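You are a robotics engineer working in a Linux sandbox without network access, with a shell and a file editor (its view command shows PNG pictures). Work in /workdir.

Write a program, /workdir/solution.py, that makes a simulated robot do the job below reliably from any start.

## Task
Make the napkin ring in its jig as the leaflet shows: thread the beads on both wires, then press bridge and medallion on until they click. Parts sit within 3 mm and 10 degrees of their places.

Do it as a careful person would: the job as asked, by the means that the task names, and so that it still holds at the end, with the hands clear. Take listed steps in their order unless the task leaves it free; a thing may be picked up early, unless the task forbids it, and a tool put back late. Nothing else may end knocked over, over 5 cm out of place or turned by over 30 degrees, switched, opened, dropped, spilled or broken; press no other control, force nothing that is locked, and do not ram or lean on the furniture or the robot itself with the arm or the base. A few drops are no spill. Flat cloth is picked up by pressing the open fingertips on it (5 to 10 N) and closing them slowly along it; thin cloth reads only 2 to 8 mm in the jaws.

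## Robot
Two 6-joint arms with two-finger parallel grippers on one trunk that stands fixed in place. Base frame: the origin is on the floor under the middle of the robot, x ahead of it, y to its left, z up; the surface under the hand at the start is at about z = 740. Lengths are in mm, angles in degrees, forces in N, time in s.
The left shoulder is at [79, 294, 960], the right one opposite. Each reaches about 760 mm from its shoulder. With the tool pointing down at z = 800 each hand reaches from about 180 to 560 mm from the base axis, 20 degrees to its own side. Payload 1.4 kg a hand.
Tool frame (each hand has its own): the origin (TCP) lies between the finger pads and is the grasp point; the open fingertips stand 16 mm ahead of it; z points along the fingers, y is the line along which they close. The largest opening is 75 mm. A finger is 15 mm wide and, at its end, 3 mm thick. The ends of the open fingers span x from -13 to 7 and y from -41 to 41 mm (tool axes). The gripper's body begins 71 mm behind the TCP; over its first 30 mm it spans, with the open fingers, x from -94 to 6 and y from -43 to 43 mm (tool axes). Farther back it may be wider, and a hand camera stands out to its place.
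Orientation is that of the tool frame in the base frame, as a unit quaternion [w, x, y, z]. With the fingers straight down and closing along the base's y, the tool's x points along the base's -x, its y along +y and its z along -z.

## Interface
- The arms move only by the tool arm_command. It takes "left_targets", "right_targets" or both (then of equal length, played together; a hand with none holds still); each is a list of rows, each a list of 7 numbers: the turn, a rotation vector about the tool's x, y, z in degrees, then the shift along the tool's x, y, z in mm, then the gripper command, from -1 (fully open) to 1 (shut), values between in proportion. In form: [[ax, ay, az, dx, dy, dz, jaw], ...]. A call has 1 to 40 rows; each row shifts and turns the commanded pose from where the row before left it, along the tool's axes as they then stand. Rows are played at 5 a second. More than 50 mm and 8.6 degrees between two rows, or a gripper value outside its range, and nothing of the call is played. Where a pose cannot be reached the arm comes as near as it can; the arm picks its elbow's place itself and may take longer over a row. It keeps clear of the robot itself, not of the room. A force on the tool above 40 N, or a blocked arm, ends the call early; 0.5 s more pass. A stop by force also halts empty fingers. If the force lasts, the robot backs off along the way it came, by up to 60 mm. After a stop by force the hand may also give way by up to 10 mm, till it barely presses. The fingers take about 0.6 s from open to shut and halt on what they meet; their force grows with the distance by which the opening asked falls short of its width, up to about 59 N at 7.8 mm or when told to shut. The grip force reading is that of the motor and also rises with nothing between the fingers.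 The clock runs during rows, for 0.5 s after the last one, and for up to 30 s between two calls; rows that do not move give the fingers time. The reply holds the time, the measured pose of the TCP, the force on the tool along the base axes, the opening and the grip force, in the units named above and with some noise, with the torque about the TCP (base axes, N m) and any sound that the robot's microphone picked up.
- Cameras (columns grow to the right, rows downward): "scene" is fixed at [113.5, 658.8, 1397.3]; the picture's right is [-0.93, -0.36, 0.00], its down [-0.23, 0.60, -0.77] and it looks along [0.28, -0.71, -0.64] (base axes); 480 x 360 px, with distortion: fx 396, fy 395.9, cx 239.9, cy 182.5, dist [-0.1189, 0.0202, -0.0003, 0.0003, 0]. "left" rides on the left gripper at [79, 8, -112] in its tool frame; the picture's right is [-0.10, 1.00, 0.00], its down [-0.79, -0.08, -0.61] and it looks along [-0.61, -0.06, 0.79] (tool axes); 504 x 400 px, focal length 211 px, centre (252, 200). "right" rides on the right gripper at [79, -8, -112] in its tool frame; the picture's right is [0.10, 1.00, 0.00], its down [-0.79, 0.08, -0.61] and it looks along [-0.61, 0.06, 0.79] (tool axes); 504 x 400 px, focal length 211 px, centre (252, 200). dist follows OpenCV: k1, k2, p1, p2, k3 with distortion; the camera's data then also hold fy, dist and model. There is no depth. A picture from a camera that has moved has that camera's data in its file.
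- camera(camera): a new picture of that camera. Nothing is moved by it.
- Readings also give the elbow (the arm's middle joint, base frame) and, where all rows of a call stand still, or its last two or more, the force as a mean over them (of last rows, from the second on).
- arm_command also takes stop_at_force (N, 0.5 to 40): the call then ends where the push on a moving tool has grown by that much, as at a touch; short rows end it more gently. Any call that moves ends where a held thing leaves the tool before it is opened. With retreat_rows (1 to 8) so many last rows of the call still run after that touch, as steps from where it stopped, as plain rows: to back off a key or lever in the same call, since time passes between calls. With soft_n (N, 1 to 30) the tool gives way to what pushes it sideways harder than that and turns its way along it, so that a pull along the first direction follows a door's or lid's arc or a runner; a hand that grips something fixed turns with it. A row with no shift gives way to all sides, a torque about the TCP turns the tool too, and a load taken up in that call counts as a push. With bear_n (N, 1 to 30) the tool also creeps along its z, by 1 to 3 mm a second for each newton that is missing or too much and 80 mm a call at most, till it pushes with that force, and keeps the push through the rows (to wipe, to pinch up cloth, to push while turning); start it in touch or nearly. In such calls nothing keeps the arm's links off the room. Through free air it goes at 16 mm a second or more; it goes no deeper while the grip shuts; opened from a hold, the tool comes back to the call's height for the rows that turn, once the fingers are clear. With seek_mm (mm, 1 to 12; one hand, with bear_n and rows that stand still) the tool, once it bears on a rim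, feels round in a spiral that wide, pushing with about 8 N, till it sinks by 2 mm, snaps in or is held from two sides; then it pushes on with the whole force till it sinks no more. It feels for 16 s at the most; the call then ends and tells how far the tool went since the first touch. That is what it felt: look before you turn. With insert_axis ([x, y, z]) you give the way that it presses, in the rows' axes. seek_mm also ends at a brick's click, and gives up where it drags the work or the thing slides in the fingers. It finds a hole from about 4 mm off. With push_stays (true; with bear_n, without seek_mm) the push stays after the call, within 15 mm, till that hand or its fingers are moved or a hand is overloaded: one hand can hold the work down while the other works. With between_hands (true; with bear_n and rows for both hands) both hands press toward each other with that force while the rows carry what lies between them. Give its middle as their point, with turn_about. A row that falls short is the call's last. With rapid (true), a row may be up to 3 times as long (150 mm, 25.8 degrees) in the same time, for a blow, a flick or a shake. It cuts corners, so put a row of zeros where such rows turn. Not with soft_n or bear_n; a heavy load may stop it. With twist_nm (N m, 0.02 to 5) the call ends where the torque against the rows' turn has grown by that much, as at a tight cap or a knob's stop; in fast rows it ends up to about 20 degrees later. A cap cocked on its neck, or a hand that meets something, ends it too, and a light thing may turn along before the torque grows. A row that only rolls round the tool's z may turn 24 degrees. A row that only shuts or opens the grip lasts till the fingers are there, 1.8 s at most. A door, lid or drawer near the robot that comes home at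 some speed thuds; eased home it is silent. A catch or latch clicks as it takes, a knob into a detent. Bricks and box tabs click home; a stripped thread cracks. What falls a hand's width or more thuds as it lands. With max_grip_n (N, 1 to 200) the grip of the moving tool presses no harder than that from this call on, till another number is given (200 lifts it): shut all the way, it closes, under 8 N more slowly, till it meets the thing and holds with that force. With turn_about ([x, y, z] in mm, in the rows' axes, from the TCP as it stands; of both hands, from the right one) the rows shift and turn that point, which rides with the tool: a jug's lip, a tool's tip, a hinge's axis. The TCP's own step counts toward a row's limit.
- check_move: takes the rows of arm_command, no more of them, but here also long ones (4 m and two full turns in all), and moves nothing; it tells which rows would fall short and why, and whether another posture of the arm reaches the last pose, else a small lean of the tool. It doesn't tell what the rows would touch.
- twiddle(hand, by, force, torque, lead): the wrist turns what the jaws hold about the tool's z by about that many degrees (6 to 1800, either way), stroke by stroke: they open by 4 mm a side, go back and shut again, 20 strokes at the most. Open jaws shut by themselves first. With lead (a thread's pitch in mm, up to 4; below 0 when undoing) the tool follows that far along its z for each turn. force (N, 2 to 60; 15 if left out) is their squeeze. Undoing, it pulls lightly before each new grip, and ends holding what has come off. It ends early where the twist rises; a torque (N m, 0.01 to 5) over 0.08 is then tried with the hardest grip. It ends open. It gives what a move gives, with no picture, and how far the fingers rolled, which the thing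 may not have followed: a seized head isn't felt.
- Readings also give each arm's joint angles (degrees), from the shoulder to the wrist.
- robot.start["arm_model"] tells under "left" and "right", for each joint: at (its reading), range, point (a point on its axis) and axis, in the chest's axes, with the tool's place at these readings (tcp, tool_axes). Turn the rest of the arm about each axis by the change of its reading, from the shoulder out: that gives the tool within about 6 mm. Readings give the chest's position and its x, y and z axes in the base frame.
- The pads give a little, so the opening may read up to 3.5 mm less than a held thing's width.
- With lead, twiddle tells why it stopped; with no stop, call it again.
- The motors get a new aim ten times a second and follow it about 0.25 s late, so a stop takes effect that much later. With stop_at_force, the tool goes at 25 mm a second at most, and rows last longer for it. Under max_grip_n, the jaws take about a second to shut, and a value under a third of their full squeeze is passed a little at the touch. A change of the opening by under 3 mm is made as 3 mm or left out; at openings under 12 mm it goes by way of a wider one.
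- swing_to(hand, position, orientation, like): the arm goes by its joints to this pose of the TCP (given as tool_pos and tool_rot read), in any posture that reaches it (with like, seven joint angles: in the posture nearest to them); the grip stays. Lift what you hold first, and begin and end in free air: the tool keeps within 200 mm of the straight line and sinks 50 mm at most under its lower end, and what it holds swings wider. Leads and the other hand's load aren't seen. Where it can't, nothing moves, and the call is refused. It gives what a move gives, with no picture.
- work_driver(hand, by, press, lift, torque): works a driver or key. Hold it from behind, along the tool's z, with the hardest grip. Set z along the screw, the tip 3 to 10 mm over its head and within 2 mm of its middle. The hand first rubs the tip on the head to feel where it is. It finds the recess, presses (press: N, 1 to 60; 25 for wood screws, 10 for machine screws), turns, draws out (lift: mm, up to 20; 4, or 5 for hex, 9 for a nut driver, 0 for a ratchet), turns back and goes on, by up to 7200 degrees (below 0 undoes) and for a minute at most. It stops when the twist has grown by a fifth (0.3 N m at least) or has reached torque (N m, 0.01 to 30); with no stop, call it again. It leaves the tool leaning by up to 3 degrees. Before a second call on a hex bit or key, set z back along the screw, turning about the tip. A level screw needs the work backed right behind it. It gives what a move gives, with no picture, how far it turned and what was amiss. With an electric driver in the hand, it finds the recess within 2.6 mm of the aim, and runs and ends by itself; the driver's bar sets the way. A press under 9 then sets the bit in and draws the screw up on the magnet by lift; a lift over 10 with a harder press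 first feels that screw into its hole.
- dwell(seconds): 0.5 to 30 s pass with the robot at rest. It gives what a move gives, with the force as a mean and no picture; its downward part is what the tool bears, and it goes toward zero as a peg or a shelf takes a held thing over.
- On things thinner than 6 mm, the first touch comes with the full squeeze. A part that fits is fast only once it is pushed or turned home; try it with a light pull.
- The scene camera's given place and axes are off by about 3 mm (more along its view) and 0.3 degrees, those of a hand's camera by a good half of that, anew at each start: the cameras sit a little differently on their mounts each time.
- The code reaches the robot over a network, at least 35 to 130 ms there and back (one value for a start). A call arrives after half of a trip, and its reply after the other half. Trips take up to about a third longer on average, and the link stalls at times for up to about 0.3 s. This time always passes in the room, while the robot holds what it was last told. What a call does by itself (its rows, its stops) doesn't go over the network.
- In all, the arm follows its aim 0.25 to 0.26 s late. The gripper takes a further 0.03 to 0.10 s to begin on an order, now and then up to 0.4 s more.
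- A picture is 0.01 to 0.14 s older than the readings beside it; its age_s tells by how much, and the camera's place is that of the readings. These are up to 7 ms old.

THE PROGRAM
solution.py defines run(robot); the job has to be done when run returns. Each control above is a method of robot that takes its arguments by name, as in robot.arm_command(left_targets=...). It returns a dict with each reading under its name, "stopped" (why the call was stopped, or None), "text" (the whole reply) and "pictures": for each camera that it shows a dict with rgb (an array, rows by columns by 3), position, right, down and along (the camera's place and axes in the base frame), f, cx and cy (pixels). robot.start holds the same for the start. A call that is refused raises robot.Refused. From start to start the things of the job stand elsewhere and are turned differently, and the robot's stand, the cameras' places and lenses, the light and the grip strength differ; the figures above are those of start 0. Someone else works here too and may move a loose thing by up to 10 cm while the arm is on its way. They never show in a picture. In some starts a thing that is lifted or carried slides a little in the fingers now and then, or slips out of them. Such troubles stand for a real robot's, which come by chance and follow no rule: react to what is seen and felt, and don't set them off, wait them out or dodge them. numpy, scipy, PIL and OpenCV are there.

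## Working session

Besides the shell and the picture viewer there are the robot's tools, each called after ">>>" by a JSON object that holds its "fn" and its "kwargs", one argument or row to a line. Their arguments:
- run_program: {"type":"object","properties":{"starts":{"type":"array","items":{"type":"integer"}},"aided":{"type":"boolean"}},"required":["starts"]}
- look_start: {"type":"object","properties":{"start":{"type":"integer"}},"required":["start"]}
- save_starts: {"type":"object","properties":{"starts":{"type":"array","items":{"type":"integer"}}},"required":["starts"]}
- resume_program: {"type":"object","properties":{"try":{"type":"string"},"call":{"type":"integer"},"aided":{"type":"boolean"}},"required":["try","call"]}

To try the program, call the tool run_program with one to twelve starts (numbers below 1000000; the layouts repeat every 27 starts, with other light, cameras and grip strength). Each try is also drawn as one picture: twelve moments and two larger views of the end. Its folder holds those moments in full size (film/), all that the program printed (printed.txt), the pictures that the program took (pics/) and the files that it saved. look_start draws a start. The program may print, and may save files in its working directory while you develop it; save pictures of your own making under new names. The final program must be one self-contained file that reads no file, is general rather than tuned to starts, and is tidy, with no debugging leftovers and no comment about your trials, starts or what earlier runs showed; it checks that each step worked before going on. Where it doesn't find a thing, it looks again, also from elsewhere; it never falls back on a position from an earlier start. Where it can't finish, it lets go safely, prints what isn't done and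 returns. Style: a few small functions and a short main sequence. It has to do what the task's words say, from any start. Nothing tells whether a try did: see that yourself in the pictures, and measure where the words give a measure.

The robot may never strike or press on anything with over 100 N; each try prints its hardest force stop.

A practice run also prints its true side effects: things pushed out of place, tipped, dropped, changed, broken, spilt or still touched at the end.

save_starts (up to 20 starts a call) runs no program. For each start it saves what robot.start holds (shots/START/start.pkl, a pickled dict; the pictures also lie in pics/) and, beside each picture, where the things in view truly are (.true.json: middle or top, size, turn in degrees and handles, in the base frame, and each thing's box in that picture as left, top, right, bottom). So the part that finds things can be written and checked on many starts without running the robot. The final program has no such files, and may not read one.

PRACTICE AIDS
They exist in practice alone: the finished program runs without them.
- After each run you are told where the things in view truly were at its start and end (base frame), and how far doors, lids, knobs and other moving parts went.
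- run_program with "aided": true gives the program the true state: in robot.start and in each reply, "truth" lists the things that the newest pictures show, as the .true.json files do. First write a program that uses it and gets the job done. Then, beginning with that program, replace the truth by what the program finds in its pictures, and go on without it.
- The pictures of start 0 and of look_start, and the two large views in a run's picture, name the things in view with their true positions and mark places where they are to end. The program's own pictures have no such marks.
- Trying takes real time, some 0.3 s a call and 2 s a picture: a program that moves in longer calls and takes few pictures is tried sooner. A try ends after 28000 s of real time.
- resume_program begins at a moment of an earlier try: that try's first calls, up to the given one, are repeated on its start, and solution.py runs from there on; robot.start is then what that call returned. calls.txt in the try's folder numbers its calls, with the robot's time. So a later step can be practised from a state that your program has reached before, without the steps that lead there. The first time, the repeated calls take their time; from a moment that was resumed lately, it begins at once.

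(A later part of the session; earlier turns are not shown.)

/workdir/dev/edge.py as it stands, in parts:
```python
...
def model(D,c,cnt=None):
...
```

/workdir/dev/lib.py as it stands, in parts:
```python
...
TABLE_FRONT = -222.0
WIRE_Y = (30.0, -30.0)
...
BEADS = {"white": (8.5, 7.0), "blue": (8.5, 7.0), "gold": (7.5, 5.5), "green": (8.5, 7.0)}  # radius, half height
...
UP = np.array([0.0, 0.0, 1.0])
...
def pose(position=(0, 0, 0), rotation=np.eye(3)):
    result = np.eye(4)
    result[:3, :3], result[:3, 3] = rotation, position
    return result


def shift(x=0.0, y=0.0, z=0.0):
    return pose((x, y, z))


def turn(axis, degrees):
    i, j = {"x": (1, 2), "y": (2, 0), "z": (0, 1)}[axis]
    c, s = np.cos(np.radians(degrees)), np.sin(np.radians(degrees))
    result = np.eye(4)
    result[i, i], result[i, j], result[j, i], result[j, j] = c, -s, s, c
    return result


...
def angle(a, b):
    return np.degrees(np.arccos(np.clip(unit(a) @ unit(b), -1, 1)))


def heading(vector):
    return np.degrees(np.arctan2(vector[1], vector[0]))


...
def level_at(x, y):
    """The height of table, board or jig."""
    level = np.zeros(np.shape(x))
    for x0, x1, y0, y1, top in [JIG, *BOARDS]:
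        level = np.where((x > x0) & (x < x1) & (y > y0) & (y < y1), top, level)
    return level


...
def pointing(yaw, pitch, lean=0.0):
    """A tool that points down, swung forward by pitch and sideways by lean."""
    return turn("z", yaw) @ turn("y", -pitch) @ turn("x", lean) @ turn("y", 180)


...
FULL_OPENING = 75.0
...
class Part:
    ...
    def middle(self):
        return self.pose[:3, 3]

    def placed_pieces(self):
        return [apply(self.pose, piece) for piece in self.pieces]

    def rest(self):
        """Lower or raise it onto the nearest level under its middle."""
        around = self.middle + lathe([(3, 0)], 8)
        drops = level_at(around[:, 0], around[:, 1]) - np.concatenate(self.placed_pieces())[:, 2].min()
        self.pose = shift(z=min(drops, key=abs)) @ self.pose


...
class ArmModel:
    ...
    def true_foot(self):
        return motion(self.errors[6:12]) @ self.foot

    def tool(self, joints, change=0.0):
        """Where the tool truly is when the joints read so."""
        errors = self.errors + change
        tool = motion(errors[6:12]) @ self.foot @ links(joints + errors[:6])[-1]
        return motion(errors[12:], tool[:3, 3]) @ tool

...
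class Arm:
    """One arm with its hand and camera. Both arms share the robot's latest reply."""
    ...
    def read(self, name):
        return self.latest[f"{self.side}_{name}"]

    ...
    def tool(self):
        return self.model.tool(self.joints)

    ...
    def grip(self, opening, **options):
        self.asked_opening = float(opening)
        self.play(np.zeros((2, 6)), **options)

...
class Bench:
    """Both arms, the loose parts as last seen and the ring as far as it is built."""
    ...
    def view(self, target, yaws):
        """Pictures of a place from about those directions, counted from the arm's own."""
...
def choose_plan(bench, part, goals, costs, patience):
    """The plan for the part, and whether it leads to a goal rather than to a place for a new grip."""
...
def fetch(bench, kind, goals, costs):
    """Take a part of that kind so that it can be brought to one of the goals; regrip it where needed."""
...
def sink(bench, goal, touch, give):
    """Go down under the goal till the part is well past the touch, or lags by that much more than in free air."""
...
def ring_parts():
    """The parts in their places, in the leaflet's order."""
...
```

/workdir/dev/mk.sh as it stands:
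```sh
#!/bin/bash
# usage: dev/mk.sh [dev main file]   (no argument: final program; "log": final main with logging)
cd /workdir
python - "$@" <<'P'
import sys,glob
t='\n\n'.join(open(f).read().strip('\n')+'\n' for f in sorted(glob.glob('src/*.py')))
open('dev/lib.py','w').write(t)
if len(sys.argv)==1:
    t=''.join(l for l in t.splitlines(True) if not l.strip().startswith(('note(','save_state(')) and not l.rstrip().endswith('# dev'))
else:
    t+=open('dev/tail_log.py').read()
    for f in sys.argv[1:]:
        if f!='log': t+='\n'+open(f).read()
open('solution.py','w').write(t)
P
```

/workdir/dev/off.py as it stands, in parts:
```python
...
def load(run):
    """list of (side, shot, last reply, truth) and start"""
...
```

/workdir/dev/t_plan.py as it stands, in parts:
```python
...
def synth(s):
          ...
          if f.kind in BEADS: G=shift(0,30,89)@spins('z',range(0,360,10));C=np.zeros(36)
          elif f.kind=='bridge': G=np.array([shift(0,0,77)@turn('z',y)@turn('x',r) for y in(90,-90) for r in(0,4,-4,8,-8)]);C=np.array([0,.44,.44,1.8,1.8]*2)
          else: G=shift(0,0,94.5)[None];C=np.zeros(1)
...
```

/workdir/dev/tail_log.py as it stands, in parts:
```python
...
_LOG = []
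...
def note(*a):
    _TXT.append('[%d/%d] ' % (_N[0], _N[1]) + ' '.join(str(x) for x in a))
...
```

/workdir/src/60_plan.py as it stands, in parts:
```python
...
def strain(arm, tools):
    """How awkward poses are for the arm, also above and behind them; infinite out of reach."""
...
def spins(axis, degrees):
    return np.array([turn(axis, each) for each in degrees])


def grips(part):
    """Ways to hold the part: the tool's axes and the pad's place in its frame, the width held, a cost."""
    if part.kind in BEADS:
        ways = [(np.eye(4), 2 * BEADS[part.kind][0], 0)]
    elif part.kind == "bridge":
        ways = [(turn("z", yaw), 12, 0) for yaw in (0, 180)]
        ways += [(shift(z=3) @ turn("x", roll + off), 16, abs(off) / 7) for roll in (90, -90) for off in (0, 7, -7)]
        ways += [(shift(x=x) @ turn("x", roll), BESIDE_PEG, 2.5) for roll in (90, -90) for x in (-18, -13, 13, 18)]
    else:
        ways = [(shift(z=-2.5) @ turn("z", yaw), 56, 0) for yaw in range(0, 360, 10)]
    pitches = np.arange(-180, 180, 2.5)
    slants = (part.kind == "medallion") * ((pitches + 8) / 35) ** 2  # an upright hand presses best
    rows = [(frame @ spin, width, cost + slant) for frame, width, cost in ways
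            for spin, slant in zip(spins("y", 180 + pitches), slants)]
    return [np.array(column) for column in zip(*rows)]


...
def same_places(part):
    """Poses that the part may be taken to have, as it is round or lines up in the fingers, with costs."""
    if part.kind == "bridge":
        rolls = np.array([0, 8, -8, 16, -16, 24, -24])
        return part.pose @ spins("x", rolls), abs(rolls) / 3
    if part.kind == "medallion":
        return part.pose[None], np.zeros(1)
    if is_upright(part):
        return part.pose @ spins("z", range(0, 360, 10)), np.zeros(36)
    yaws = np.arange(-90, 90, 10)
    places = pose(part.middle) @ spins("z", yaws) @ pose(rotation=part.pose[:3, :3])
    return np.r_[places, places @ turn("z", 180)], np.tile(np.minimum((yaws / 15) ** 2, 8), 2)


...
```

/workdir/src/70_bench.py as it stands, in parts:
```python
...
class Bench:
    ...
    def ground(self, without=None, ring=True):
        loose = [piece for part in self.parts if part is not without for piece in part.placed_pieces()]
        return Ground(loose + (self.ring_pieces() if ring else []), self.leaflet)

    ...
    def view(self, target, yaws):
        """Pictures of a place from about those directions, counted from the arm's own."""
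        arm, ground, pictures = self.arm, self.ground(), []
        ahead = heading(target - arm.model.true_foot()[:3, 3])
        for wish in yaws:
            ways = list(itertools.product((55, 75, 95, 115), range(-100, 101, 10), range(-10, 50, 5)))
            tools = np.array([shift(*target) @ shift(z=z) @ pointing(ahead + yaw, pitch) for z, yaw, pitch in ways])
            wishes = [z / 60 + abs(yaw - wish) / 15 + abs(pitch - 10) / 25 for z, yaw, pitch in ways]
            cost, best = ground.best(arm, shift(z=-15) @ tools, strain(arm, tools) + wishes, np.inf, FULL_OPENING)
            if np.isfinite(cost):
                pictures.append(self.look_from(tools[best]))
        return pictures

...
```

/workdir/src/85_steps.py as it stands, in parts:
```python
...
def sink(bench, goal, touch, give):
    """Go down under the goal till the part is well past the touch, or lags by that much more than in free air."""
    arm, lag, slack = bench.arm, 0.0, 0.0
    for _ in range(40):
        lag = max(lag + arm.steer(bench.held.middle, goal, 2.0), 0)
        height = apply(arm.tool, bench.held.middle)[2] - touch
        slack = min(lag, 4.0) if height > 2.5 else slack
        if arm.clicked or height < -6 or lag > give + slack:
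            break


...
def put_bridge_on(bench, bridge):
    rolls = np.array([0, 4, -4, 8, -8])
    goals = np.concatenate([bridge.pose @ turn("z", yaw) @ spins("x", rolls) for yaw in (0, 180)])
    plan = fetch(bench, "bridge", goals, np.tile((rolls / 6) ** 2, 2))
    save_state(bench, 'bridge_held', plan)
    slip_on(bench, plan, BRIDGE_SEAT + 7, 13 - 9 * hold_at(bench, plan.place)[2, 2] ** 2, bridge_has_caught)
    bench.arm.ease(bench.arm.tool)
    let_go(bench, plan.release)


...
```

```bash
cd /workdir && python - <<'E'
import re
def sub(f,a,b):
    t=open(f).read();assert t.count(a)==1,(f,a,t.count(a));open(f,'w').write(t.replace(a,b))
sub('src/70_bench.py','''        ahead = heading(target - arm.model.true_foot()[:3, 3])
        for wish in yaws:
            ways = list(itertools.product((55, 75, 95, 115), range(-100, 101, 10), range(-10, 50, 5)))
            tools = np.array([shift(*target) @ shift(z=z) @ pointing(ahead + yaw, pitch) for z, yaw, pitch in ways])
            wishes = [z / 60 + abs(yaw - wish) / 15 + abs(pitch - 10) / 25 for z, yaw, pitch in ways]
            cost, best = ground.best(arm, shift(z=-15) @ tools, strain(arm, tools) + wishes, np.inf, FULL_OPENING)
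''','''        ahead = shift(*target) @ turn("z", heading(target - arm.model.true_foot()[:3, 3]))
        ways = list(itertools.product((0, 35, 70, 105), (55, 75, 95, 115), range(-100, 101, 10), range(-10, 55, 5)))
        tools = ahead @ np.array([shift(-back, 0, z) @ pointing(yaw, pitch) for back, z, yaw, pitch in ways])
        back, z, yaw, pitch = np.transpose(ways)
        costs = strain(arm, tools) + back / 10 + z / 60 + abs(pitch - 10) / 25
        for wish in yaws:
            cost, best = ground.best(arm, shift(z=-15) @ tools, costs + abs(yaw - wish) / 15, np.inf, FULL_OPENING)
''')
sub('src/85_steps.py','''        if arm.clicked or height < -6 or lag > give + slack:
''','''        unsure = 3 * (arm.read("ft_force")[2] < 2.5)  # without a load the lag may be friction
        if arm.clicked or height < -6 or lag > give + slack + unsure:
''')
sub('src/85_steps.py','''    rolls = np.array([0, 4, -4, 8, -8])
    goals = np.concatenate([bridge.pose @ turn("z", yaw) @ spins("x", rolls) for yaw in (0, 180)])
    plan = fetch(bench, "bridge", goals, np.tile((rolls / 6) ** 2, 2))
''','''    rolls = np.array([0, 4, -4, 8, -8, 11, -11])
    about_mouths = shift(z=-5) @ spins("x", rolls) @ shift(z=5)
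    goals = np.concatenate([bridge.pose @ turn("z", yaw) @ about_mouths for yaw in (0, 180)])
    plan = fetch(bench, "bridge", goals, np.tile((rolls / 7) ** 2, 2))
''')
sub('src/60_plan.py','''        ways += [(shift(z=3) @ turn("x", roll + off), 16, abs(off) / 7) for roll in (90, -90) for off in (0, 7, -7)]
''','''        ways += [(shift(z=3) @ turn("x", roll), 16, 0) for roll in (90, -90)]
''')
sub('src/60_plan.py','''        rolls = np.array([0, 8, -8, 16, -16, 24, -24])
        return part.pose @ spins("x", rolls), abs(rolls) / 3
''','''        rolls = np.array([0, 7, -7, 14, -14, 21, -21, 28, -28])
        return part.pose @ spins("x", rolls), abs(rolls / 7) ** 1.6
''')
sub('dev/t_plan.py',"G=np.array([shift(0,0,77)@turn('z',y)@turn('x',r) for y in(90,-90) for r in(0,4,-4,8,-8)]);C=np.array([0,.44,.44,1.8,1.8]*2)","rl=np.array([0,4,-4,8,-8,11,-11]);G=np.array([shift(0,0,72)@turn('z',y)@turn('x',r)@shift(z=5) for y in(90,-90) for r in rl]);C=np.tile((rl/7)**2,2)")
E
dev/mk.sh log; nproc; cd dev; for part in "0 1 2 3 4 5 6" "7 8 9 10 11 12 13" "14 15 16 17 18 19 20" "21 22 23 24 25 26"; do (cd /workdir; WORST=1 MINC=0 python dev/t_plan.py bridge $part > "/tmp/tp_${part%% *}.txt" 2>&1 &) ; done; sleep 200; cat /tmp/tp_0.txt /tmp/tp_7.txt /tmp/tp_14.txt /tmp/tp_21.txt | cut -c1-215
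```

```text
2
0 bridge [-66 -65   6] 1s c3.3  g14 right w16.0 pad[-3.5 3. 11.2] pick z[0.03 -0.03 -1. ] y[-0.77 -0.64 -0. ] q[45 57 72 54 2 -89] | put [0. -0. 77.] z[1. -0.04 -0.07] y[-0.07 0. -1. ] q[58 68 92 -58 61 -84]
1 bridge [-100   83    6] 6s c7.6  g10 left w16.0 pad[-3.5 -3. 13.4] pick z[0.17 0.01 -0.98] y[-0.07 1. 0. ] q[-23 46 93 36 -4 -30] | put [0. -0. 77.] z[0.98 -0.17 -0.07] y[0.07 -0. 1. ] q[-41 63 115 -79 -31 83]
2 bridge [97 -9  6] 2s c1.4 REGRIP g14 right w16.0 pad[2.5 3. 12. ] pick z[0.51 0.26 -0.82] y[-0.45 0.89 0. ] q[23 74 42 32 -3 -7] | put [-170. 30. 7.] z[0.41 0.41 -0.82] y[-0.71 0.71 0. ] q[42 33 124 -10 -2 -5]
2 bridge [-170   30    6] 1s c2.4  g14 left w16.0 pad[-1. -3. 11.2] pick z[-0.06 -0.06 -1. ] y[0.71 -0.71 0. ] q[-49 53 79 51 6 83] | put [0. 0. 77.] z[1. -0.09 0. ] y[-0. 0. 1.] q[-51 75 86 -66 -46 86]
3 bridge [-153  -29    6] 1s c2.7  g14 right w16.0 pad[1. 3. 12.] pick z[0.2 0.22 -0.95] y[-0.74 0.67 0. ] q[54 48 87 30 1 2] | put [0. -0. 77.] z[0.95 0.3 -0.07] y[-0.07 0. -1. ] q[58 68 95 -65 41 -87]
4 bridge [-130   86    6] 1s c4.4  g14 left w16.0 pad[1. -3. 11.2] pick z[0. 0. -1.] y[0.98 0.19 0. ] q[-27 36 113 35 0 49] | put [1. -0. 77.] z[0.99 -0. -0.14] y[0.14 -0. 0.99] q[-44 57 127 -78 -43 79]
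5 bridge [-186  130    6] 1s c3.4  g14 left w16.0 pad[-3.5 3. 11.2] pick z[-0.01 -0.04 -1. ] y[0.95 -0.33 0. ] q[-47 34 116 33 3 59] | put [0. -0. 77.] z[1. 0.04 -0.07] y[-0.07 0. -1. ] q[-51 63 112 -74 -53 -99]
6 bridge [101  64   6] 3s c6.0 REGRIP g14 left w10.0 pad[-11.3 -0. 25. ] pick z[0.49 0.41 -0.77] y[-0.64 0.77 0. ] q[-21 74 42 47 -34 -58] | put [-170. -90. 7.] z[0.45 -0.45 -0.77] y[0.71 0.71 0. ] q[-42 31 133 -20 
6 bridge [-170  -90    6] 1s c2.8  g14 right w16.0 pad[-1. 3. 11.2] pick z[-0.06 0.06 -1. ] y[-0.71 -0.71 0. ] q[49 51 82 49 -6 -89] | put [0. 0. 77.] z[1. 0.09 -0. ] y[-0. 0. -1.] q[56 80 70 -56 51 -92]
7 bridge [ 140 -149    6] 4s c8.5 REGRIP g14 right w10.0 pad[12.8 -0. 21. ] pick z[0.17 0.4 -0.9 ] y[0.98 -0.14 0.12] q[14 80 33 53 -21 110] | put [-170. -150. 7.] z[-0.3 0.3 -0.91] y[0.71 0.71 0. ] q[25 48 99 45 -2
7 bridge [-170 -150    6] 1s c2.9  g14 right w16.0 pad[-1. 3. 11.2] pick z[0.06 -0.06 -1. ] y[0.71 0.71 0. ] q[40 36 111 35 5 82] | put [0. 0. 77.] z[1. 0.09 -0. ] y[-0. 0. -1.] q[60 75 82 -63 56 -91]
8 bridge [ 111 -202    6] 1s c3.8  g14 right w16.0 pad[2.5 3. 12. ] pick z[0.22 0.36 -0.91] y[-0.85 0.53 -0. ] q[13 71 44 49 -17 -45] | put [0. -0. 77.] z[0.9 0.42 -0.06] y[-0.07 0. -1. ] q[53 63 112 -78 28 -89]
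9 bridge [88 54  6] 4s c2.2 REGRIP g14 right w16.0 pad[2.5 -3. 12. ] pick z[0.33 0.47 -0.82] y[-0.82 0.57 0. ] q[29 68 54 29 -15 -25] | put [-110. -10. 7.] z[0.41 0.41 -0.82] y[-0.71 0.71 0. ] q[37 30 129 -12 -5 -10
9 bridge [-110  -10    6] 1s c2.9  g14 left w16.0 pad[-3.5 -3. 11.2] pick z[0.03 0.03 -1. ] y[-0.71 0.71 0. ] q[-44 60 66 58 -2 -92] | put [0. -0. 77.] z[1. -0.04 -0.07] y[0.07 -0. 1. ] q[-56 68 96 -63 -54 80]
10 bridge [71 18  6] 3s c6.8  g14 left w16.0 pad[2.5 3. 13.4] pick z[0.32 0.06 -0.95] y[-0.51 0.85 -0.12] q[-24 70 45 53 -10 -58] | put [0. -0. 77.] z[0.95 0.3 -0.07] y[-0.07 0. -1. ] q[-46 60 124 -81 -63 -101]
11 bridge [  16 -121   16] 1s c3.3  g14 right w16.0 pad[-1. 3. 11.2] pick z[0.04 0.08 -1. ] y[-0.9 0.44 0. ] q[24 64 56 60 -3 -43] | put [0. -0. 77.] z[0.99 0.09 -0.07] y[-0.07 0. -1. ] q[53 63 110 -74 49 -87]
12 bridge [-165   79    6] 1s c2.6  g14 left w16.0 pad[-1. 3. 11.2] pick z[0.08 -0.03 -1. ] y[0.31 0.95 0. ] q[-25 48 89 42 0 -10] | put [0. -0. 77.] z[0.99 0.09 -0.07] y[-0.07 0. -1. ] q[-32 65 109 -74 -37 -96]
13 bridge [-119 -185    5] 0s c2.0  g14 right w12.0 pad[2.5 0. 12.7] pick z[0.09 0.37 -0.92] y[-0.97 0.22 0. ] q[9 27 129 19 -21 -70] | put [0. 0. 77.] z[0. 0.38 -0.92] y[-1. 0. 0.] q[28 51 65 56 -20 -63]
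14 bridge [-104 -130    6] 7s c3.7 REGRIP g14 left w10.0 pad[19.1 0. 5.1] pick z[-0.14 -0.36 -0.92] y[0.93 -0.36 0. ] q[-48 61 63 49 20 58] | put [-170. 80. 7.] z[0.33 -0.19 -0.92] y[0.5 0.87 0. ] q[-33 25 133 3 -1 
14 bridge [-170   80    6] 1s c2.8  g14 left w16.0 pad[-3.5 -3. 11.2] pick z[-0.04 0.02 -1. ] y[0.5 0.87 0. ] q[-32 38 109 39 0 -5] | put [0. -0. 77.] z[1. 0.04 -0.07] y[0.07 -0. 1. ] q[-49 63 115 -77 -51 81]
15 bridge [-171  121    6] 1s c2.8  g14 left w16.0 pad[-3.5 -3. 11.2] pick z[-0.04 -0.01 -1. ] y[-0.31 0.95 0. ] q[-20 33 120 34 2 -41] | put [0. -0. 77.] z[1. 0.04 -0.07] y[0.07 -0. 1. ] q[-49 63 115 -77 -51 81]
16 bridge [  -3 -176   16] 1s c2.7  g14 right w16.0 pad[1. 3. 12.] pick z[0.27 -0.13 -0.95] y[0.42 0.91 0. ] q[21 59 65 47 12 42] | put [0. -0. 77.] z[0.95 0.3 -0.07] y[-0.07 0. -1. ] q[50 67 99 -68 32 -89]
17 bridge [-121 -174    6] 1s c2.7  g14 right w16.0 pad[-1. 3. 11.2] pick z[-0.02 0.09 -1. ] y[-0.98 -0.21 -0. ] q[40 42 99 39 -5 -65] | put [0. 0. 77.] z[1. 0.09 -0. ] y[-0. 0. -1.] q[60 75 82 -63 56 -91]
18 bridge [-153  118    6] 1s c2.3  g14 left w16.0 pad[-1. -3. 11.2] pick z[-0. -0.09 -1. ] y[1. -0.03 0. ] q[-43 40 105 36 4 46] | put [0. -0. 77.] z[0.99 -0.09 -0.07] y[0.07 -0. 1. ] q[-56 67 98 -64 -51 81]
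19 bridge [ 116 -134    6] 2s c5.6  g14 right w16.0 pad[2.5 3. 13.4] pick z[0.41 0.54 -0.74] y[-0.8 0.6 0. ] q[16 76 41 30 -24 -33] | put [0. -0. 77.] z[0.74 0.68 -0.05] y[-0.07 0. -1. ] q[41 65 110 -79 -2 -90]
20 bridge [   4 -115   16] 1s c3.1  g14 right w16.0 pad[-1. 3. 11.2] pick z[0.05 0.07 -1. ] y[-0.78 0.63 0. ] q[25 61 60 57 -2 -29] | put [0. -0. 77.] z[0.99 0.09 -0.07] y[-0.07 0. -1. ] q[53 63 110 -74 49 -87]
21 bridge [ 78 -66   6] 3s c5.6  g14 right w16.0 pad[2.5 -3. 12. ] pick z[0.4 -0.13 -0.91] y[0.31 0.95 0. ] q[28 71 44 50 17 40] | put [0. 0. 77.] z[0.91 -0.42 0. ] y[-0. 0. 1.] q[54 66 108 -76 80 92]
22 bridge [-190   53    6] 1s c3.2  g14 left w16.0 pad[-3.5 3. 11.2] pick z[0.03 0.03 -1. ] y[0.79 -0.62 0. ] q[-61 51 84 50 -1 64] | put [0. -0. 77.] z[1. -0.04 -0.07] y[-0.07 0. -1. ] q[-54 66 103 -68 -51 -99]
23 bridge [-129  141    6] 10s c12.8  g10 left w16.0 pad[2.5 3. 13.4] pick z[0.12 -0.05 -0.99] y[0.99 -0.05 0.12] q[-42 37 111 29 -2 48] | put [0. -0. 77.] z[1. 0.04 -0.07] y[-0.07 0. -1. ] q[-51 63 114 -75 -53 -99]
24 bridge [-141 -171    6] 1s c4.0  g14 right w16.0 pad[-3.5 3. 11.2] pick z[-0.03 0.03 -1. ] y[0.8 0.6 0. ] q[-1 31 123 30 -2 49] | put [1. -0. 77.] z[0.99 -0.04 -0.14] y[-0.14 0. -0.99] q[45 56 126 -77 47 -84]
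25 bridge [-150    3    6] 1s c2.4  g14 left w16.0 pad[-3.5 -3. 11.2] pick z[0. 0. -1.] y[0.85 0.53 0. ] q[-38 54 78 52 0 17] | put [0. -0. 77.] z[1. -0. -0.07] y[0.07 -0. 1. ] q[-44 65 107 -72 -43 83]
26 bridge [ -72 -175   16] 5s c3.5 REGRIP g14 right w10.0 pad[17. -0. 12.] pick z[-0.01 0.04 -1. ] y[0.94 0.34 0. ] q[10 40 103 41 -2 76] | put [-170. -150. 7.] z[-0.04 -0.01 -1. ] y[-0.26 0.97 0. ] q[28 39 108 39 -
26 bridge [-170 -150    6] 1s c2.8  g14 right w16.0 pad[-3.5 3. 11.2] pick z[-0.04 -0.01 -1. ] y[-0.26 0.97 -0. ] q[28 36 114 36 -1 10] | put [0. -0. 77.] z[1. -0.04 -0.07] y[-0.07 0. -1. ] q[55 64 105 -68 57 -85]
```

```bash
cd /workdir && cat > dev/t_move.py <<'E'
import sys; sys.path.insert(0,'/workdir/dev')
from t_plan import *
rng=np.random.default_rng(int(sys.argv[1]));O=pickle.load(open('/workdir/dev/models.pkl','rb'))
rl=np.array([0,4,-4,8,-8,11,-11]);t00=time.time();n=0;bad=0
while time.time()-t00<float(sys.argv[2]):
    s=rng.integers(27);b,c=synth(s)
    for a in b.arms:
        L=[o for o in O if o[0]==a.side];a.model.errors=L[rng.integers(len(L))][2].copy();a.model.errors[6:9]-=c
    P=[p for p in b.parts if p.kind!='green'];f=P[rng.integers(len(P))]
    if f.kind in BEADS and rng.random()<0.5: continue
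    for _ in range(50):
        d=rng.uniform(25,100);a=rng.uniform(0,2*np.pi);old=f.pose
        f.pose=shift(d*np.cos(a),d*np.sin(a))@pose(f.middle)@turn('z',rng.uniform(-50,50))@pose(rotation=old[:3,:3])
        pts=np.concatenate(f.placed_pieces());g=b.ground(f);i,j=np.round(pts[:,:2]).astype(int).T+400
        lv=level_at(*old[:2,3]);h=g.maps[4][i,j]
        if pts[:,0].min()>TABLE_FRONT and h.max()<=lv and level_at(pts[:,0],pts[:,1]).min()==lv: break
        f.pose=old
    else: continue
    n+=1;start=f.middle.copy();yaw=heading(f.pose[:,0])
    if f.kind in BEADS:
        k=int(rng.integers(4));b.built=[Part('white',shift(0,y,z)) for y in WIRE_Y for z in(25,39,53)[:k]]
        G=shift(0,30,89)@spins('z',range(0,360,10));C=np.zeros(36)
    else:
        b.built=ring_parts()[:8+(f.kind=='medallion')];b.parts=[p for p in b.parts if p.kind in('green','medallion',f.kind)]
        if f.kind=='bridge': G=np.array([shift(0,0,72)@turn('z',y)@turn('x',r)@shift(z=5) for y in(90,-90) for r in rl]);C=np.tile((rl/7)**2,2)
        else: G=shift(0,0,94.5)[None];C=np.zeros(1)
    b.arm=min(b.arms,key=lambda arm:norm(arm.model.true_foot()[:2,3]-f.middle[:2]));dist=norm(b.arm.model.true_foot()[:2,3]-f.middle[:2])
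    b.look_from=lambda t:t
    V=b.view(f.middle,(-50,50));res='NOVIEW ' if not V else ''
    for rep in range(5):
        try: pl,direct=choose_plan(b,f,G,C,(4.5,6,9,12,20)[rep])
        except Trouble as e: res+='UNREACH%d'%rep;break
        if direct: break
        f.pose=pl.place.copy()
        if f.kind in BEADS and angle(f.pose[:3,2]*np.sign(f.pose[2,2]),UP)<25: f.pose=pose(f.middle)
        f.rest()
    else: res+='LOOP'
    if res: bad+=1;print(s,c[:2],f.kind,start.round(),'yaw %.0f dist %.0f'%(yaw,dist),res,flush=True)
print(n,bad)
E
(OMP_NUM_THREADS=1 python dev/t_move.py 1 500 > /tmp/m1.txt 2>&1 &) ; OMP_NUM_THREADS=1 python dev/t_move.py 2 500 > /tmp/m2.txt 2>&1; sleep 15; cat /tmp/m1.txt /tmp/m2.txt
```

```text
6 [525. 100.] bridge [158.  -6.   6.] yaw -103 dist 661 UNREACH0
12 [575.  50.] white [148.  25.   7.] yaw -67 dist 711 UNREACH0
7 [475. 100.] bridge [ 174. -162.    6.] yaw -92 dist 649 UNREACH0
439 3
9 [475. -50.] bridge [151.  59.   6.] yaw -83 dist 643 UNREACH0
449 1
```

```bash
cd /workdir
cat > dev/x_drop.py <<'E'
import random
_travel=Bench.travel;_follow=Arm.follow;_D=dict(n=0,arm=None,done=set(),rng=None)
def travel(self,goal):
    if _D['rng'] is None:
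        _D['rng']=random.Random(int(abs(_LOG[0][2]['left_tool_pos'][0]*1000+_LOG[0][2]['right_tool_pos'][1]*10)));r=_D['rng']
        _D['which']={r.randrange(0,4),r.randrange(4,8),r.choice((8,9))}
    k=len(self.built)
    if self.held and k in _D['which'] and k not in _D['done']:
        _D['done'].add(k);_D['arm']=_D['rng'].uniform(0.05,0.9)
    return _travel(self,goal)
def follow(self,path,**o):
    if _D['arm'] is not None and len(path)>2:
        k=max(1,int(len(path)*_D['arm']));_D['arm']=None
        _follow(self,path[:k],**o);note('DROP at',self.tool[:3,3])
        self.grip(self.read('opening')+8);self.grip(0);path=path[k:]
    return _follow(self,path,**o)
Bench.travel=travel;Arm.follow=follow
E
dev/mk.sh dev/x_drop.py
```

```text
(no output)
```

>>> {"fn": "run_program", "kwargs": {
  "starts": [1082,1098,1099,1100,1101,1102,1104,1105],
  "aided": true
}}

```text
start 1082: the program ran to its end; ended at 1051 s after 792 calls; force stops 0; side effects: none; picture: runs/028_start1082/film.png
truly, at the start (base frame, mm): white bead middle [334.0, 25.0, 747.0], turned 91.0 degrees; white bead middle [348.0, -40.0, 747.0], turned 116.0 degrees; blue bead middle [626.0, -114.0, 747.0], turned -81.0 degrees; blue bead middle [405.0, -126.0, 747.0], turned -38.0 degrees; white bead middle [481.0, 25.0, 747.0], turned 91.0 degrees; white bead middle [442.0, -12.0, 747.0], turned -170.0 degrees; gold bead middle [419.0, 32.0, 747.0], turned -120.0 degrees; gold bead middle [358.0, -97.0, 745.0], turned 142.0 degrees; brass bridge middle [623.0, -62.0, 746.0], turned 27.0 degrees; jar medallion middle [535.0, -189.0, 756.0], turned 104.0 degrees; green bead middle [477.0, 76.0, 757.0], turned 180.0 degrees; brass ring frame middle [525.0, -50.0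, 785.0], turned -90.0 degrees; green bead middle [573.0, 124.0, 757.0], turned 180.0 degrees
truly, at the end (base frame, mm): white bead middle [525.0, -81.0, 793.0], turned 100.0 degrees; white bead middle [525.0, -20.0, 793.0], turned 105.0 degrees; blue bead middle [525.0, -81.0, 779.0], turned -71.0 degrees; blue bead middle [524.0, -20.0, 779.0], turned -36.0 degrees; white bead middle [525.0, -81.0, 765.0], turned -91.0 degrees; white bead middle [525.0, -20.0, 765.0], turned -171.0 degrees; gold bead middle [525.0, -20.0, 805.0], turned -13.0 degrees; gold bead middle [525.0, -81.0, 805.0], turned 158.0 degrees; brass bridge middle [525.0, -50.0, 820.0], turned 90.0 degrees; jar medallion middle [525.0, -50.0, 828.0], turned -89.0 degrees; green bead middle [477.0, 76.0, 757.0], turned 180.0 degrees; drip pan middle [598.0, -415.0, 758.0], turned 180.0 degrees; small roof middle [620.0, 303.0, 762.0], turned -95.0 degrees; green bead middle [573.0, 124.0, 757.0], turned 180.0 degrees; brass ring frame middle [525.0, -50.0, 785.0], turned -90.0 degrees; large roof middle [640.0, 475.0, 767.0], turned -86.0 degrees
Mishap: the white bead is not in the fingers as it should be.
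Mishap: the white bead is not in the fingers as it should be.
Mishap: the right arm was stopped on its way.
The napkin ring is finished.

start 1098: the program ran to its end; ended at 1339 s after 1005 calls; force stops 0; side effects: none; picture: runs/028_start1098/film.png
truly, at the start (base frame, mm): white bead middle [484.0, -193.0, 757.0], turned 113.0 degrees; white bead middle [554.0, -29.0, 747.0], turned 24.0 degrees; blue bead middle [366.0, -104.0, 747.0], turned 70.0 degrees; blue bead middle [282.0, 11.0, 747.0], turned 63.0 degrees; white bead middle [629.0, -23.0, 747.0], turned -125.0 degrees; white bead middle [550.0, 20.0, 747.0], turned 112.0 degrees; gold bead middle [284.0, -113.0, 745.0], turned -14.0 degrees; gold bead middle [584.0, 19.0, 745.0], turned -91.0 degrees; brass bridge middle [325.0, 68.0, 746.0], turned 88.0 degrees; jar medallion middle [360.0, -23.0, 746.0], turned 37.0 degrees; green bead middle [427.0, 76.0, 757.0], turned 180.0 degrees; brass ring frame middle [475.0, -50.0, 785.0], turned -90.0 degrees; green bead middle [523.0, 124.0, 757.0], turned 180.0 degrees; drip pan middle [548.0, -415.0, 758.0], turned 180.0 degrees; small roof middle [570.0, 303.0, 762.0], turned -95.0 degrees; candle cup middle [632.0, -415.0, 770.0], turned 180.0 degrees
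truly, at the end (base frame, mm): white bead middle [475.0, -20.0, 793.0], turned 143.0 degrees; white bead middle [475.0, -20.0, 765.0], turned 53.0 degrees; blue bead middle [475.0, -20.0, 779.0], turned 72.0 degrees; blue bead middle [476.0, -80.0, 779.0], turned 33.0 degrees; white bead middle [475.0, -80.0, 793.0], turned -127.0 degrees; white bead middle [476.0, -79.0, 765.0], turned 111.0 degrees; gold bead middle [476.0, -80.0, 805.0], turned -25.0 degrees; gold bead middle [475.0, -19.0, 805.0], turned -121.0 degrees; brass bridge middle [475.0, -50.0, 820.0], turned 90.0 degrees; jar medallion middle [475.0, -50.0, 828.0], turned -91.0 degrees; drip pan middle [548.0, -415.0, 758.0], turned 180.0 degrees; small roof middle [570.0, 303.0, 762.0], turned -95.0 degrees; green bead middle [427.0, 76.0, 757.0], turned 180.0 degrees; green bead middle [523.0, 124.0, 757.0], turned 180.0 degrees; large roof middle [590.0, 475.0, 767.0], turned -86.0 degrees; brass ring frame middle [475.0, -50.0, 785.0], turned -90.0 degrees
Mishap: the white bead is not in the fingers as it should be.
Mishap: the white bead is not in the fingers as it should be.
Mishap: the white bead did not go on.
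Mishap: the bridge is not in the fingers as it should be.
The napkin ring is finished.

start 1099: the program ran to its end; ended at 892 s after 640 calls; force stops 0; side effects: none; picture: runs/028_start1099/film.png
truly, at the start (base frame, mm): white bead middle [386.0, -73.0, 747.0], turned -8.0 degrees; white bead middle [339.0, -21.0, 747.0], turned 122.0 degrees; blue bead middle [335.0, 92.0, 747.0], turned -156.0 degrees; blue bead middle [482.0, -103.0, 757.0], turned -87.0 degrees; white bead middle [358.0, 28.0, 747.0], turned 117.0 degrees; white bead middle [403.0, 24.0, 747.0], turned -73.0 degrees; gold bead middle [412.0, 118.0, 745.0], turned 5.0 degrees; gold bead middle [441.0, 58.0, 745.0], turned 63.0 degrees; brass bridge middle [643.0, -86.0, 746.0], turned 53.0 degrees; jar medallion middle [655.0, 76.0, 746.0], turned 59.0 degrees; green bead middle [477.0, 176.0, 757.0], turned 180.0 degrees; brass ring frame middle [525.0, 50.0, 785.0], turned -90.0 degrees; green bead middle [573.0, 224.0, 757.0], turned 180.0 degrees; drip pan middle [598.0, -315.0, 758.0], turned 180.0 degrees
truly, at the end (base frame, mm): white bead middle [525.0, 79.0, 793.0], turned -6.0 degrees; white bead middle [525.0, 20.0, 793.0], turned 149.0 degrees; blue bead middle [525.0, 79.0, 779.0], turned -143.0 degrees; blue bead middle [525.0, 19.0, 779.0], turned -127.0 degrees; white bead middle [526.0, 20.0, 765.0], turned 152.0 degrees; white bead middle [526.0, 79.0, 765.0], turned -59.0 degrees; gold bead middle [525.0, 19.0, 805.0], turned 5.0 degrees; gold bead middle [526.0, 79.0, 805.0], turned 74.0 degrees; brass bridge middle [525.0, 49.0, 820.0], turned 90.0 degrees; jar medallion middle [525.0, 49.0, 828.0], turned -90.0 degrees;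 green bead middle [477.0, 176.0, 757.0], turned 180.0 degrees; green bead middle [573.0, 224.0, 757.0], turned 180.0 degrees; drip pan middle [598.0, -315.0, 758.0], turned 180.0 degrees; drip pan middle [598.0, -400.0, 758.0], turned 180.0 degrees; small roof middle [620.0, 403.0, 762.0], turned -95.0 degrees; drip pan middle [598.0, -485.0, 758.0], turned 180.0 degrees
Mishap: the white bead is not in the fingers as it should be.
Mishap: the white bead is not in the fingers as it should be.
The napkin ring is finished.

start 1100: the program ran to its end; ended at 955 s after 671 calls; force stops 0; side effects: none; picture: runs/028_start1100/film.png
truly, at the start (base frame, mm): white bead middle [317.0, -74.0, 747.0], turned 79.0 degrees; white bead middle [405.0, 13.0, 747.0], turned -78.0 degrees; blue bead middle [583.0, 143.0, 757.0], turned 82.0 degrees; blue bead middle [286.0, 101.0, 747.0], turned 71.0 degrees; white bead middle [553.0, -25.0, 747.0], turned -39.0 degrees; white bead middle [304.0, 161.0, 747.0], turned -56.0 degrees; gold bead middle [370.0, -66.0, 745.0], turned -102.0 degrees; gold bead middle [527.0, 133.0, 755.0], turned 35.0 degrees; brass bridge middle [481.0, -117.0, 756.0], turned 51.0 degrees; jar medallion middle [318.0, 32.0, 746.0], turned 143.0 degrees; green bead middle [427.0, 126.0, 757.0], turned -180.0 degrees; brass ring frame middle [475.0, 0.0, 785.0], turned -90.0 degrees; green bead middle [523.0, 174.0, 757.0], turned -180.0 degrees; drip pan middle [548.0, -365.0, 758.0], turned -180.0 degrees; drip pan middle [548.0, -450.0, 758.0], turned -180.0 degrees; candle cup middle [632.0, -365.0, 770.0], turned -180.0 degrees
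truly, at the end (base frame, mm): white bead middle [475.0, -31.0, 765.0], turned 71.0 degrees; white bead middle [475.0, 30.0, 793.0], turned 63.0 degrees; blue bead middle [475.0, 29.0, 779.0], turned 39.0 degrees; blue bead middle [475.0, -30.0, 779.0], turned 66.0 degrees; white bead middle [475.0, 30.0, 765.0], turned -18.0 degrees; white bead middle [475.0, -30.0, 793.0], turned -63.0 degrees; gold bead middle [475.0, -31.0, 805.0], turned -118.0 degrees; gold bead middle [475.0, 30.0, 805.0], turned -43.0 degrees; brass bridge middle [475.0, 0.0, 820.0], turned 90.0 degrees; jar medallion middle [475.0, 0.0, 828.0], turned -90.0 degrees; green bead middle [427.0, 126.0, 757.0], turned -180.0 degrees; drip pan middle [548.0, -365.0, 758.0], turned -180.0 degrees; small roof middle [570.0, 353.0, 762.0], turned -95.0 degrees; green bead middle [523.0, 174.0, 757.0], turned -180.0 degrees; drip pan middle [548.0, -450.0, 758.0], turned -180.0 degrees; drip pan middle [548.0, -535.0, 758.0], turned -180.0 degrees
Mishap: the white bead is not in the fingers as it should be.
Mishap: the white bead is not in the fingers as it should be.
Mishap: the medallion is not in the fingers as it should be.
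Mishap: the medallion is not in the fingers as it should be.
The napkin ring is finished.

start 1101: the program ran to its end; ended at 834 s after 610 calls; force stops 0; side effects: none; picture: runs/028_start1101/film.png
truly, at the start (base frame, mm): white bead middle [323.0, 148.0, 747.0], turned 147.0 degrees; white bead middle [618.0, 155.0, 747.0], turned -76.0 degrees; blue bead middle [322.0, -141.0, 747.0], turned 61.0 degrees; blue bead middle [435.0, 60.0, 747.0], turned -40.0 degrees; white bead middle [350.0, -53.0, 747.0], turned -117.0 degrees; white bead middle [389.0, 18.0, 747.0], turned -108.0 degrees; gold bead middle [536.0, 53.0, 745.0], turned 130.0 degrees; gold bead middle [556.0, -151.0, 755.0], turned -168.0 degrees; brass bridge middle [554.0, -63.0, 746.0], turned 162.0 degrees; jar medallion middle [322.0, 79.0, 746.0], turned -151.0 degrees; green bead middle [427.0, 126.0, 757.0], turned -180.0 degrees; brass ring frame middle [475.0, 0.0, 785.0], turned -90.0 degrees; green bead middle [523.0, 174.0, 757.0], turned -180.0 degrees; drip pan middle [548.0, -365.0, 758.0], turned -180.0 degrees; candle cup middle [632.0, -365.0, 770.0], turned -180.0 degrees; drip pan middle [548.0, -450.0, 758.0], turned -180.0 degrees
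truly, at the end (base frame, mm): white bead middle [475.0, 30.0, 793.0], turned 146.0 degrees; white bead middle [475.0, -30.0, 793.0], turned -108.0 degrees; blue bead middle [475.0, -29.0, 779.0], turned 60.0 degrees; blue bead middle [475.0, 30.0, 779.0], turned -55.0 degrees; white bead middle [475.0, -29.0, 765.0], turned -127.0 degrees; white bead middle [475.0, 31.0, 765.0], turned -98.0 degrees; gold bead middle [474.0, 30.0, 805.0], turned 111.0 degrees; gold bead middle [475.0, -29.0, 805.0], turned -137.0 degrees; brass bridge middle [475.0, 0.0, 820.0], turned 90.0 degrees; jar medallion middle [475.0, 0.0, 828.0], turned -90.0 degrees; green bead middle [427.0, 126.0, 757.0], turned -180.0 degrees; drip pan middle [548.0, -365.0, 758.0], turned -180.0 degrees; small roof middle [570.0, 353.0, 762.0], turned -95.0 degrees; green bead middle [523.0, 174.0, 757.0], turned -180.0 degrees; drip pan middle [548.0, -450.0, 758.0], turned -180.0 degrees; drip pan middle [548.0, -535.0, 758.0], turned -180.0 degrees
Mishap: the white bead is not in the fingers as it should be.
Mishap: the gold bead is not in the fingers as it should be.
Mishap: the bridge is not in the fingers as it should be.
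The napkin ring is finished.

start 1102: the program ran to its end; ended at 839 s after 599 calls; force stops 0; side effects: none; picture: runs/028_start1102/film.png
truly, at the start (base frame, mm): white bead middle [595.0, -104.0, 747.0], turned -94.0 degrees; white bead middle [565.0, -180.0, 747.0], turned 151.0 degrees; blue bead middle [539.0, -82.0, 747.0], turned 147.0 degrees; blue bead middle [378.0, -208.0, 747.0], turned 105.0 degrees; white bead middle [470.0, 82.0, 757.0], turned 119.0 degrees; white bead middle [400.0, -68.0, 747.0], turned 92.0 degrees; gold bead middle [481.0, 45.0, 755.0], turned -178.0 degrees; gold bead middle [415.0, -155.0, 745.0], turned 46.0 degrees; brass bridge middle [283.0, -45.0, 746.0], turned -128.0 degrees; jar medallion middle [332.0, -136.0, 746.0], turned 116.0 degrees; green bead middle [427.0, 26.0, 757.0], turned 180.0 degrees; brass ring frame middle [475.0, -100.0, 785.0], turned -90.0 degrees; green bead middle [523.0, 74.0, 757.0], turned 180.0 degrees; small roof middle [570.0, 253.0, 762.0], turned -95.0 degrees; drip pan middle [548.0, -465.0, 758.0], turned 180.0 degrees; candle cup middle [632.0, -465.0, 770.0], turned 180.0 degrees
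truly, at the end (base frame, mm): white bead middle [475.0, -70.0, 765.0], turned -93.0 degrees; white bead middle [475.0, -129.0, 765.0], turned 151.0 degrees; blue bead middle [475.0, -70.0, 779.0], turned 167.0 degrees; blue bead middle [475.0, -129.0, 779.0], turned 129.0 degrees; white bead middle [475.0, -129.0, 793.0], turned 129.0 degrees; white bead middle [475.0, -70.0, 793.0], turned 71.0 degrees; gold bead middle [476.0, -70.0, 805.0], turned 165.0 degrees; gold bead middle [475.0, -129.0, 805.0], turned 43.0 degrees; brass bridge middle [475.0, -100.0, 820.0], turned 90.0 degrees; jar medallion middle [475.0, -100.0, 828.0], turned -89.0 degrees; small roof middle [570.0, 253.0, 762.0], turned -95.0 degrees; brass ring frame middle [475.0, -100.0, 785.0], turned -90.0 degrees; large roof middle [590.0, 425.0, 767.0], turned -86.0 degrees; green bead middle [427.0, 26.0, 757.0], turned 180.0 degrees; drip pan middle [548.0, -550.0, 758.0], turned 180.0 degrees; green bead middle [523.0, 74.0, 757.0], turned 180.0 degrees
Mishap: the blue bead is not in the fingers as it should be.
Mishap: the gold bead is not in the fingers as it should be.
Mishap: the medallion is not in the fingers as it should be.
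The napkin ring is finished.

start 1104: the program ran to its end; ended at 707 s after 498 calls; force stops 0; side effects: none; picture: runs/028_start1104/film.png
truly, at the start (base frame, mm): white bead middle [540.0, -115.0, 747.0], turned 14.0 degrees; white bead middle [306.0, 46.0, 747.0], turned 94.0 degrees; blue bead middle [373.0, -96.0, 747.0], turned 111.0 degrees; blue bead middle [563.0, 77.0, 757.0], turned 133.0 degrees; white bead middle [322.0, -115.0, 747.0], turned 98.0 degrees; white bead middle [392.0, -58.0, 747.0], turned 10.0 degrees; gold bead middle [316.0, -169.0, 745.0], turned 32.0 degrees; gold bead middle [476.0, 56.0, 755.0], turned 43.0 degrees; brass bridge middle [332.0, -273.0, 746.0], turned -53.0 degrees; jar medallion middle [470.0, -252.0, 756.0], turned -3.0 degrees; green bead middle [427.0, 26.0, 757.0], turned 180.0 degrees; green bead middle [523.0, 74.0, 757.0], turned 180.0 degrees; brass ring frame middle [475.0, -100.0, 785.0], turned -90.0 degrees; drip pan middle [548.0, -465.0, 758.0], turned 180.0 degrees; drip pan middle [548.0, -550.0, 758.0], turned 180.0 degrees; small roof middle [570.0, 253.0, 762.0], turned -95.0 degrees
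truly, at the end (base frame, mm): white bead middle [475.0, -70.0, 765.0], turned 24.0 degrees; white bead middle [476.0, -130.0, 793.0], turned 51.0 degrees; blue bead middle [476.0, -70.0, 779.0], turned 100.0 degrees; blue bead middle [476.0, -129.0, 779.0], turned 94.0 degrees; white bead middle [476.0, -70.0, 793.0], turned 86.0 degrees; white bead middle [476.0, -129.0, 765.0], turned -63.0 degrees; gold bead middle [475.0, -130.0, 805.0], turned -124.0 degrees; gold bead middle [475.0, -70.0, 805.0], turned 54.0 degrees; brass bridge middle [475.0, -100.0, 820.0], turned 90.0 degrees; jar medallion middle [475.0, -100.0, 828.0], turned -90.0 degrees; drip pan middle [548.0, -465.0, 758.0], turned 180.0 degrees; small roof middle [570.0, 253.0, 762.0], turned -95.0 degrees; brass ring frame middle [475.0, -100.0, 785.0], turned -90.0 degrees; large roof middle [590.0, 425.0, 767.0], turned -86.0 degrees; green bead middle [427.0, 26.0, 757.0], turned 180.0 degrees; drip pan middle [548.0, -550.0, 758.0], turned 180.0 degrees
Mishap: the white bead is not in the fingers as it should be.
Mishap: the gold bead is not in the fingers as it should be.
Mishap: the bridge is not in the fingers as it should be.
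The napkin ring is finished.

start 1105: the program ran to its end; ended at 1212 s after 820 calls; force stops 0; side effects: none; picture: runs/028_start1105/film.png
truly, at the start (base frame, mm): white bead middle [570.0, -93.0, 757.0], turned -142.0 degrees; white bead middle [520.0, -68.0, 757.0], turned 124.0 degrees; blue bead middle [461.0, -12.0, 747.0], turned 26.0 degrees; blue bead middle [615.0, 81.0, 747.0], turned -5.0 degrees; white bead middle [398.0, -16.0, 747.0], turned -123.0 degrees; white bead middle [631.0, 38.0, 747.0], turned -22.0 degrees; gold bead middle [436.0, 129.0, 745.0], turned 43.0 degrees; gold bead middle [465.0, 46.0, 745.0], turned -10.0 degrees; brass bridge middle [378.0, 55.0, 746.0], turned 122.0 degrees; jar medallion middle [664.0, -128.0, 746.0], turned -85.0 degrees; green bead middle [477.0, 176.0, 757.0], turned 180.0 degrees; brass ring frame middle [525.0, 50.0, 785.0], turned -90.0 degrees; green bead middle [573.0, 224.0, 757.0], turned 180.0 degrees
truly, at the end (base frame, mm): white bead middle [525.0, 79.0, 793.0], turned -114.0 degrees; white bead middle [526.0, 20.0, 793.0], turned 133.0 degrees; blue bead middle [525.0, 20.0, 779.0], turned 40.0 degrees; blue bead middle [525.0, 79.0, 779.0], turned -11.0 degrees; white bead middle [526.0, 20.0, 765.0], turned -112.0 degrees; white bead middle [525.0, 79.0, 765.0], turned -7.0 degrees; gold bead middle [525.0, 80.0, 805.0], turned 74.0 degrees; gold bead middle [525.0, 19.0, 805.0], turned -11.0 degrees; brass bridge middle [525.0, 50.0, 820.0], turned 90.0 degrees; jar medallion middle [433.0, 57.0, 746.0], turned -87.0 degrees; green bead middle [477.0, 176.0, 757.0], turned 180.0 degrees; green bead middle [573.0, 224.0, 757.0], turned 180.0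 degrees; drip pan middle [598.0, -315.0, 758.0], turned 180.0 degrees; drip pan middle [598.0, -400.0, 758.0], turned 180.0 degrees; small roof middle [620.0, 403.0, 762.0], turned -95.0 degrees; drip pan middle [598.0, -485.0, 758.0], turned 180.0 degrees
Mishap: the blue bead is not in the fingers as it should be.
Mishap: the gold bead is not in the fingers as it should be.
Mishap: the medallion is not in the fingers as it should be.
Mishap: no medallion was found.
Mishap: no medallion was found.
Mishap: no medallion was found.
Mishap: no medallion was found.
Mishap: no medallion was found.
Mishap: no medallion was found.
Not done: the medallion could not be put on. Not on the ring: medallion.
```

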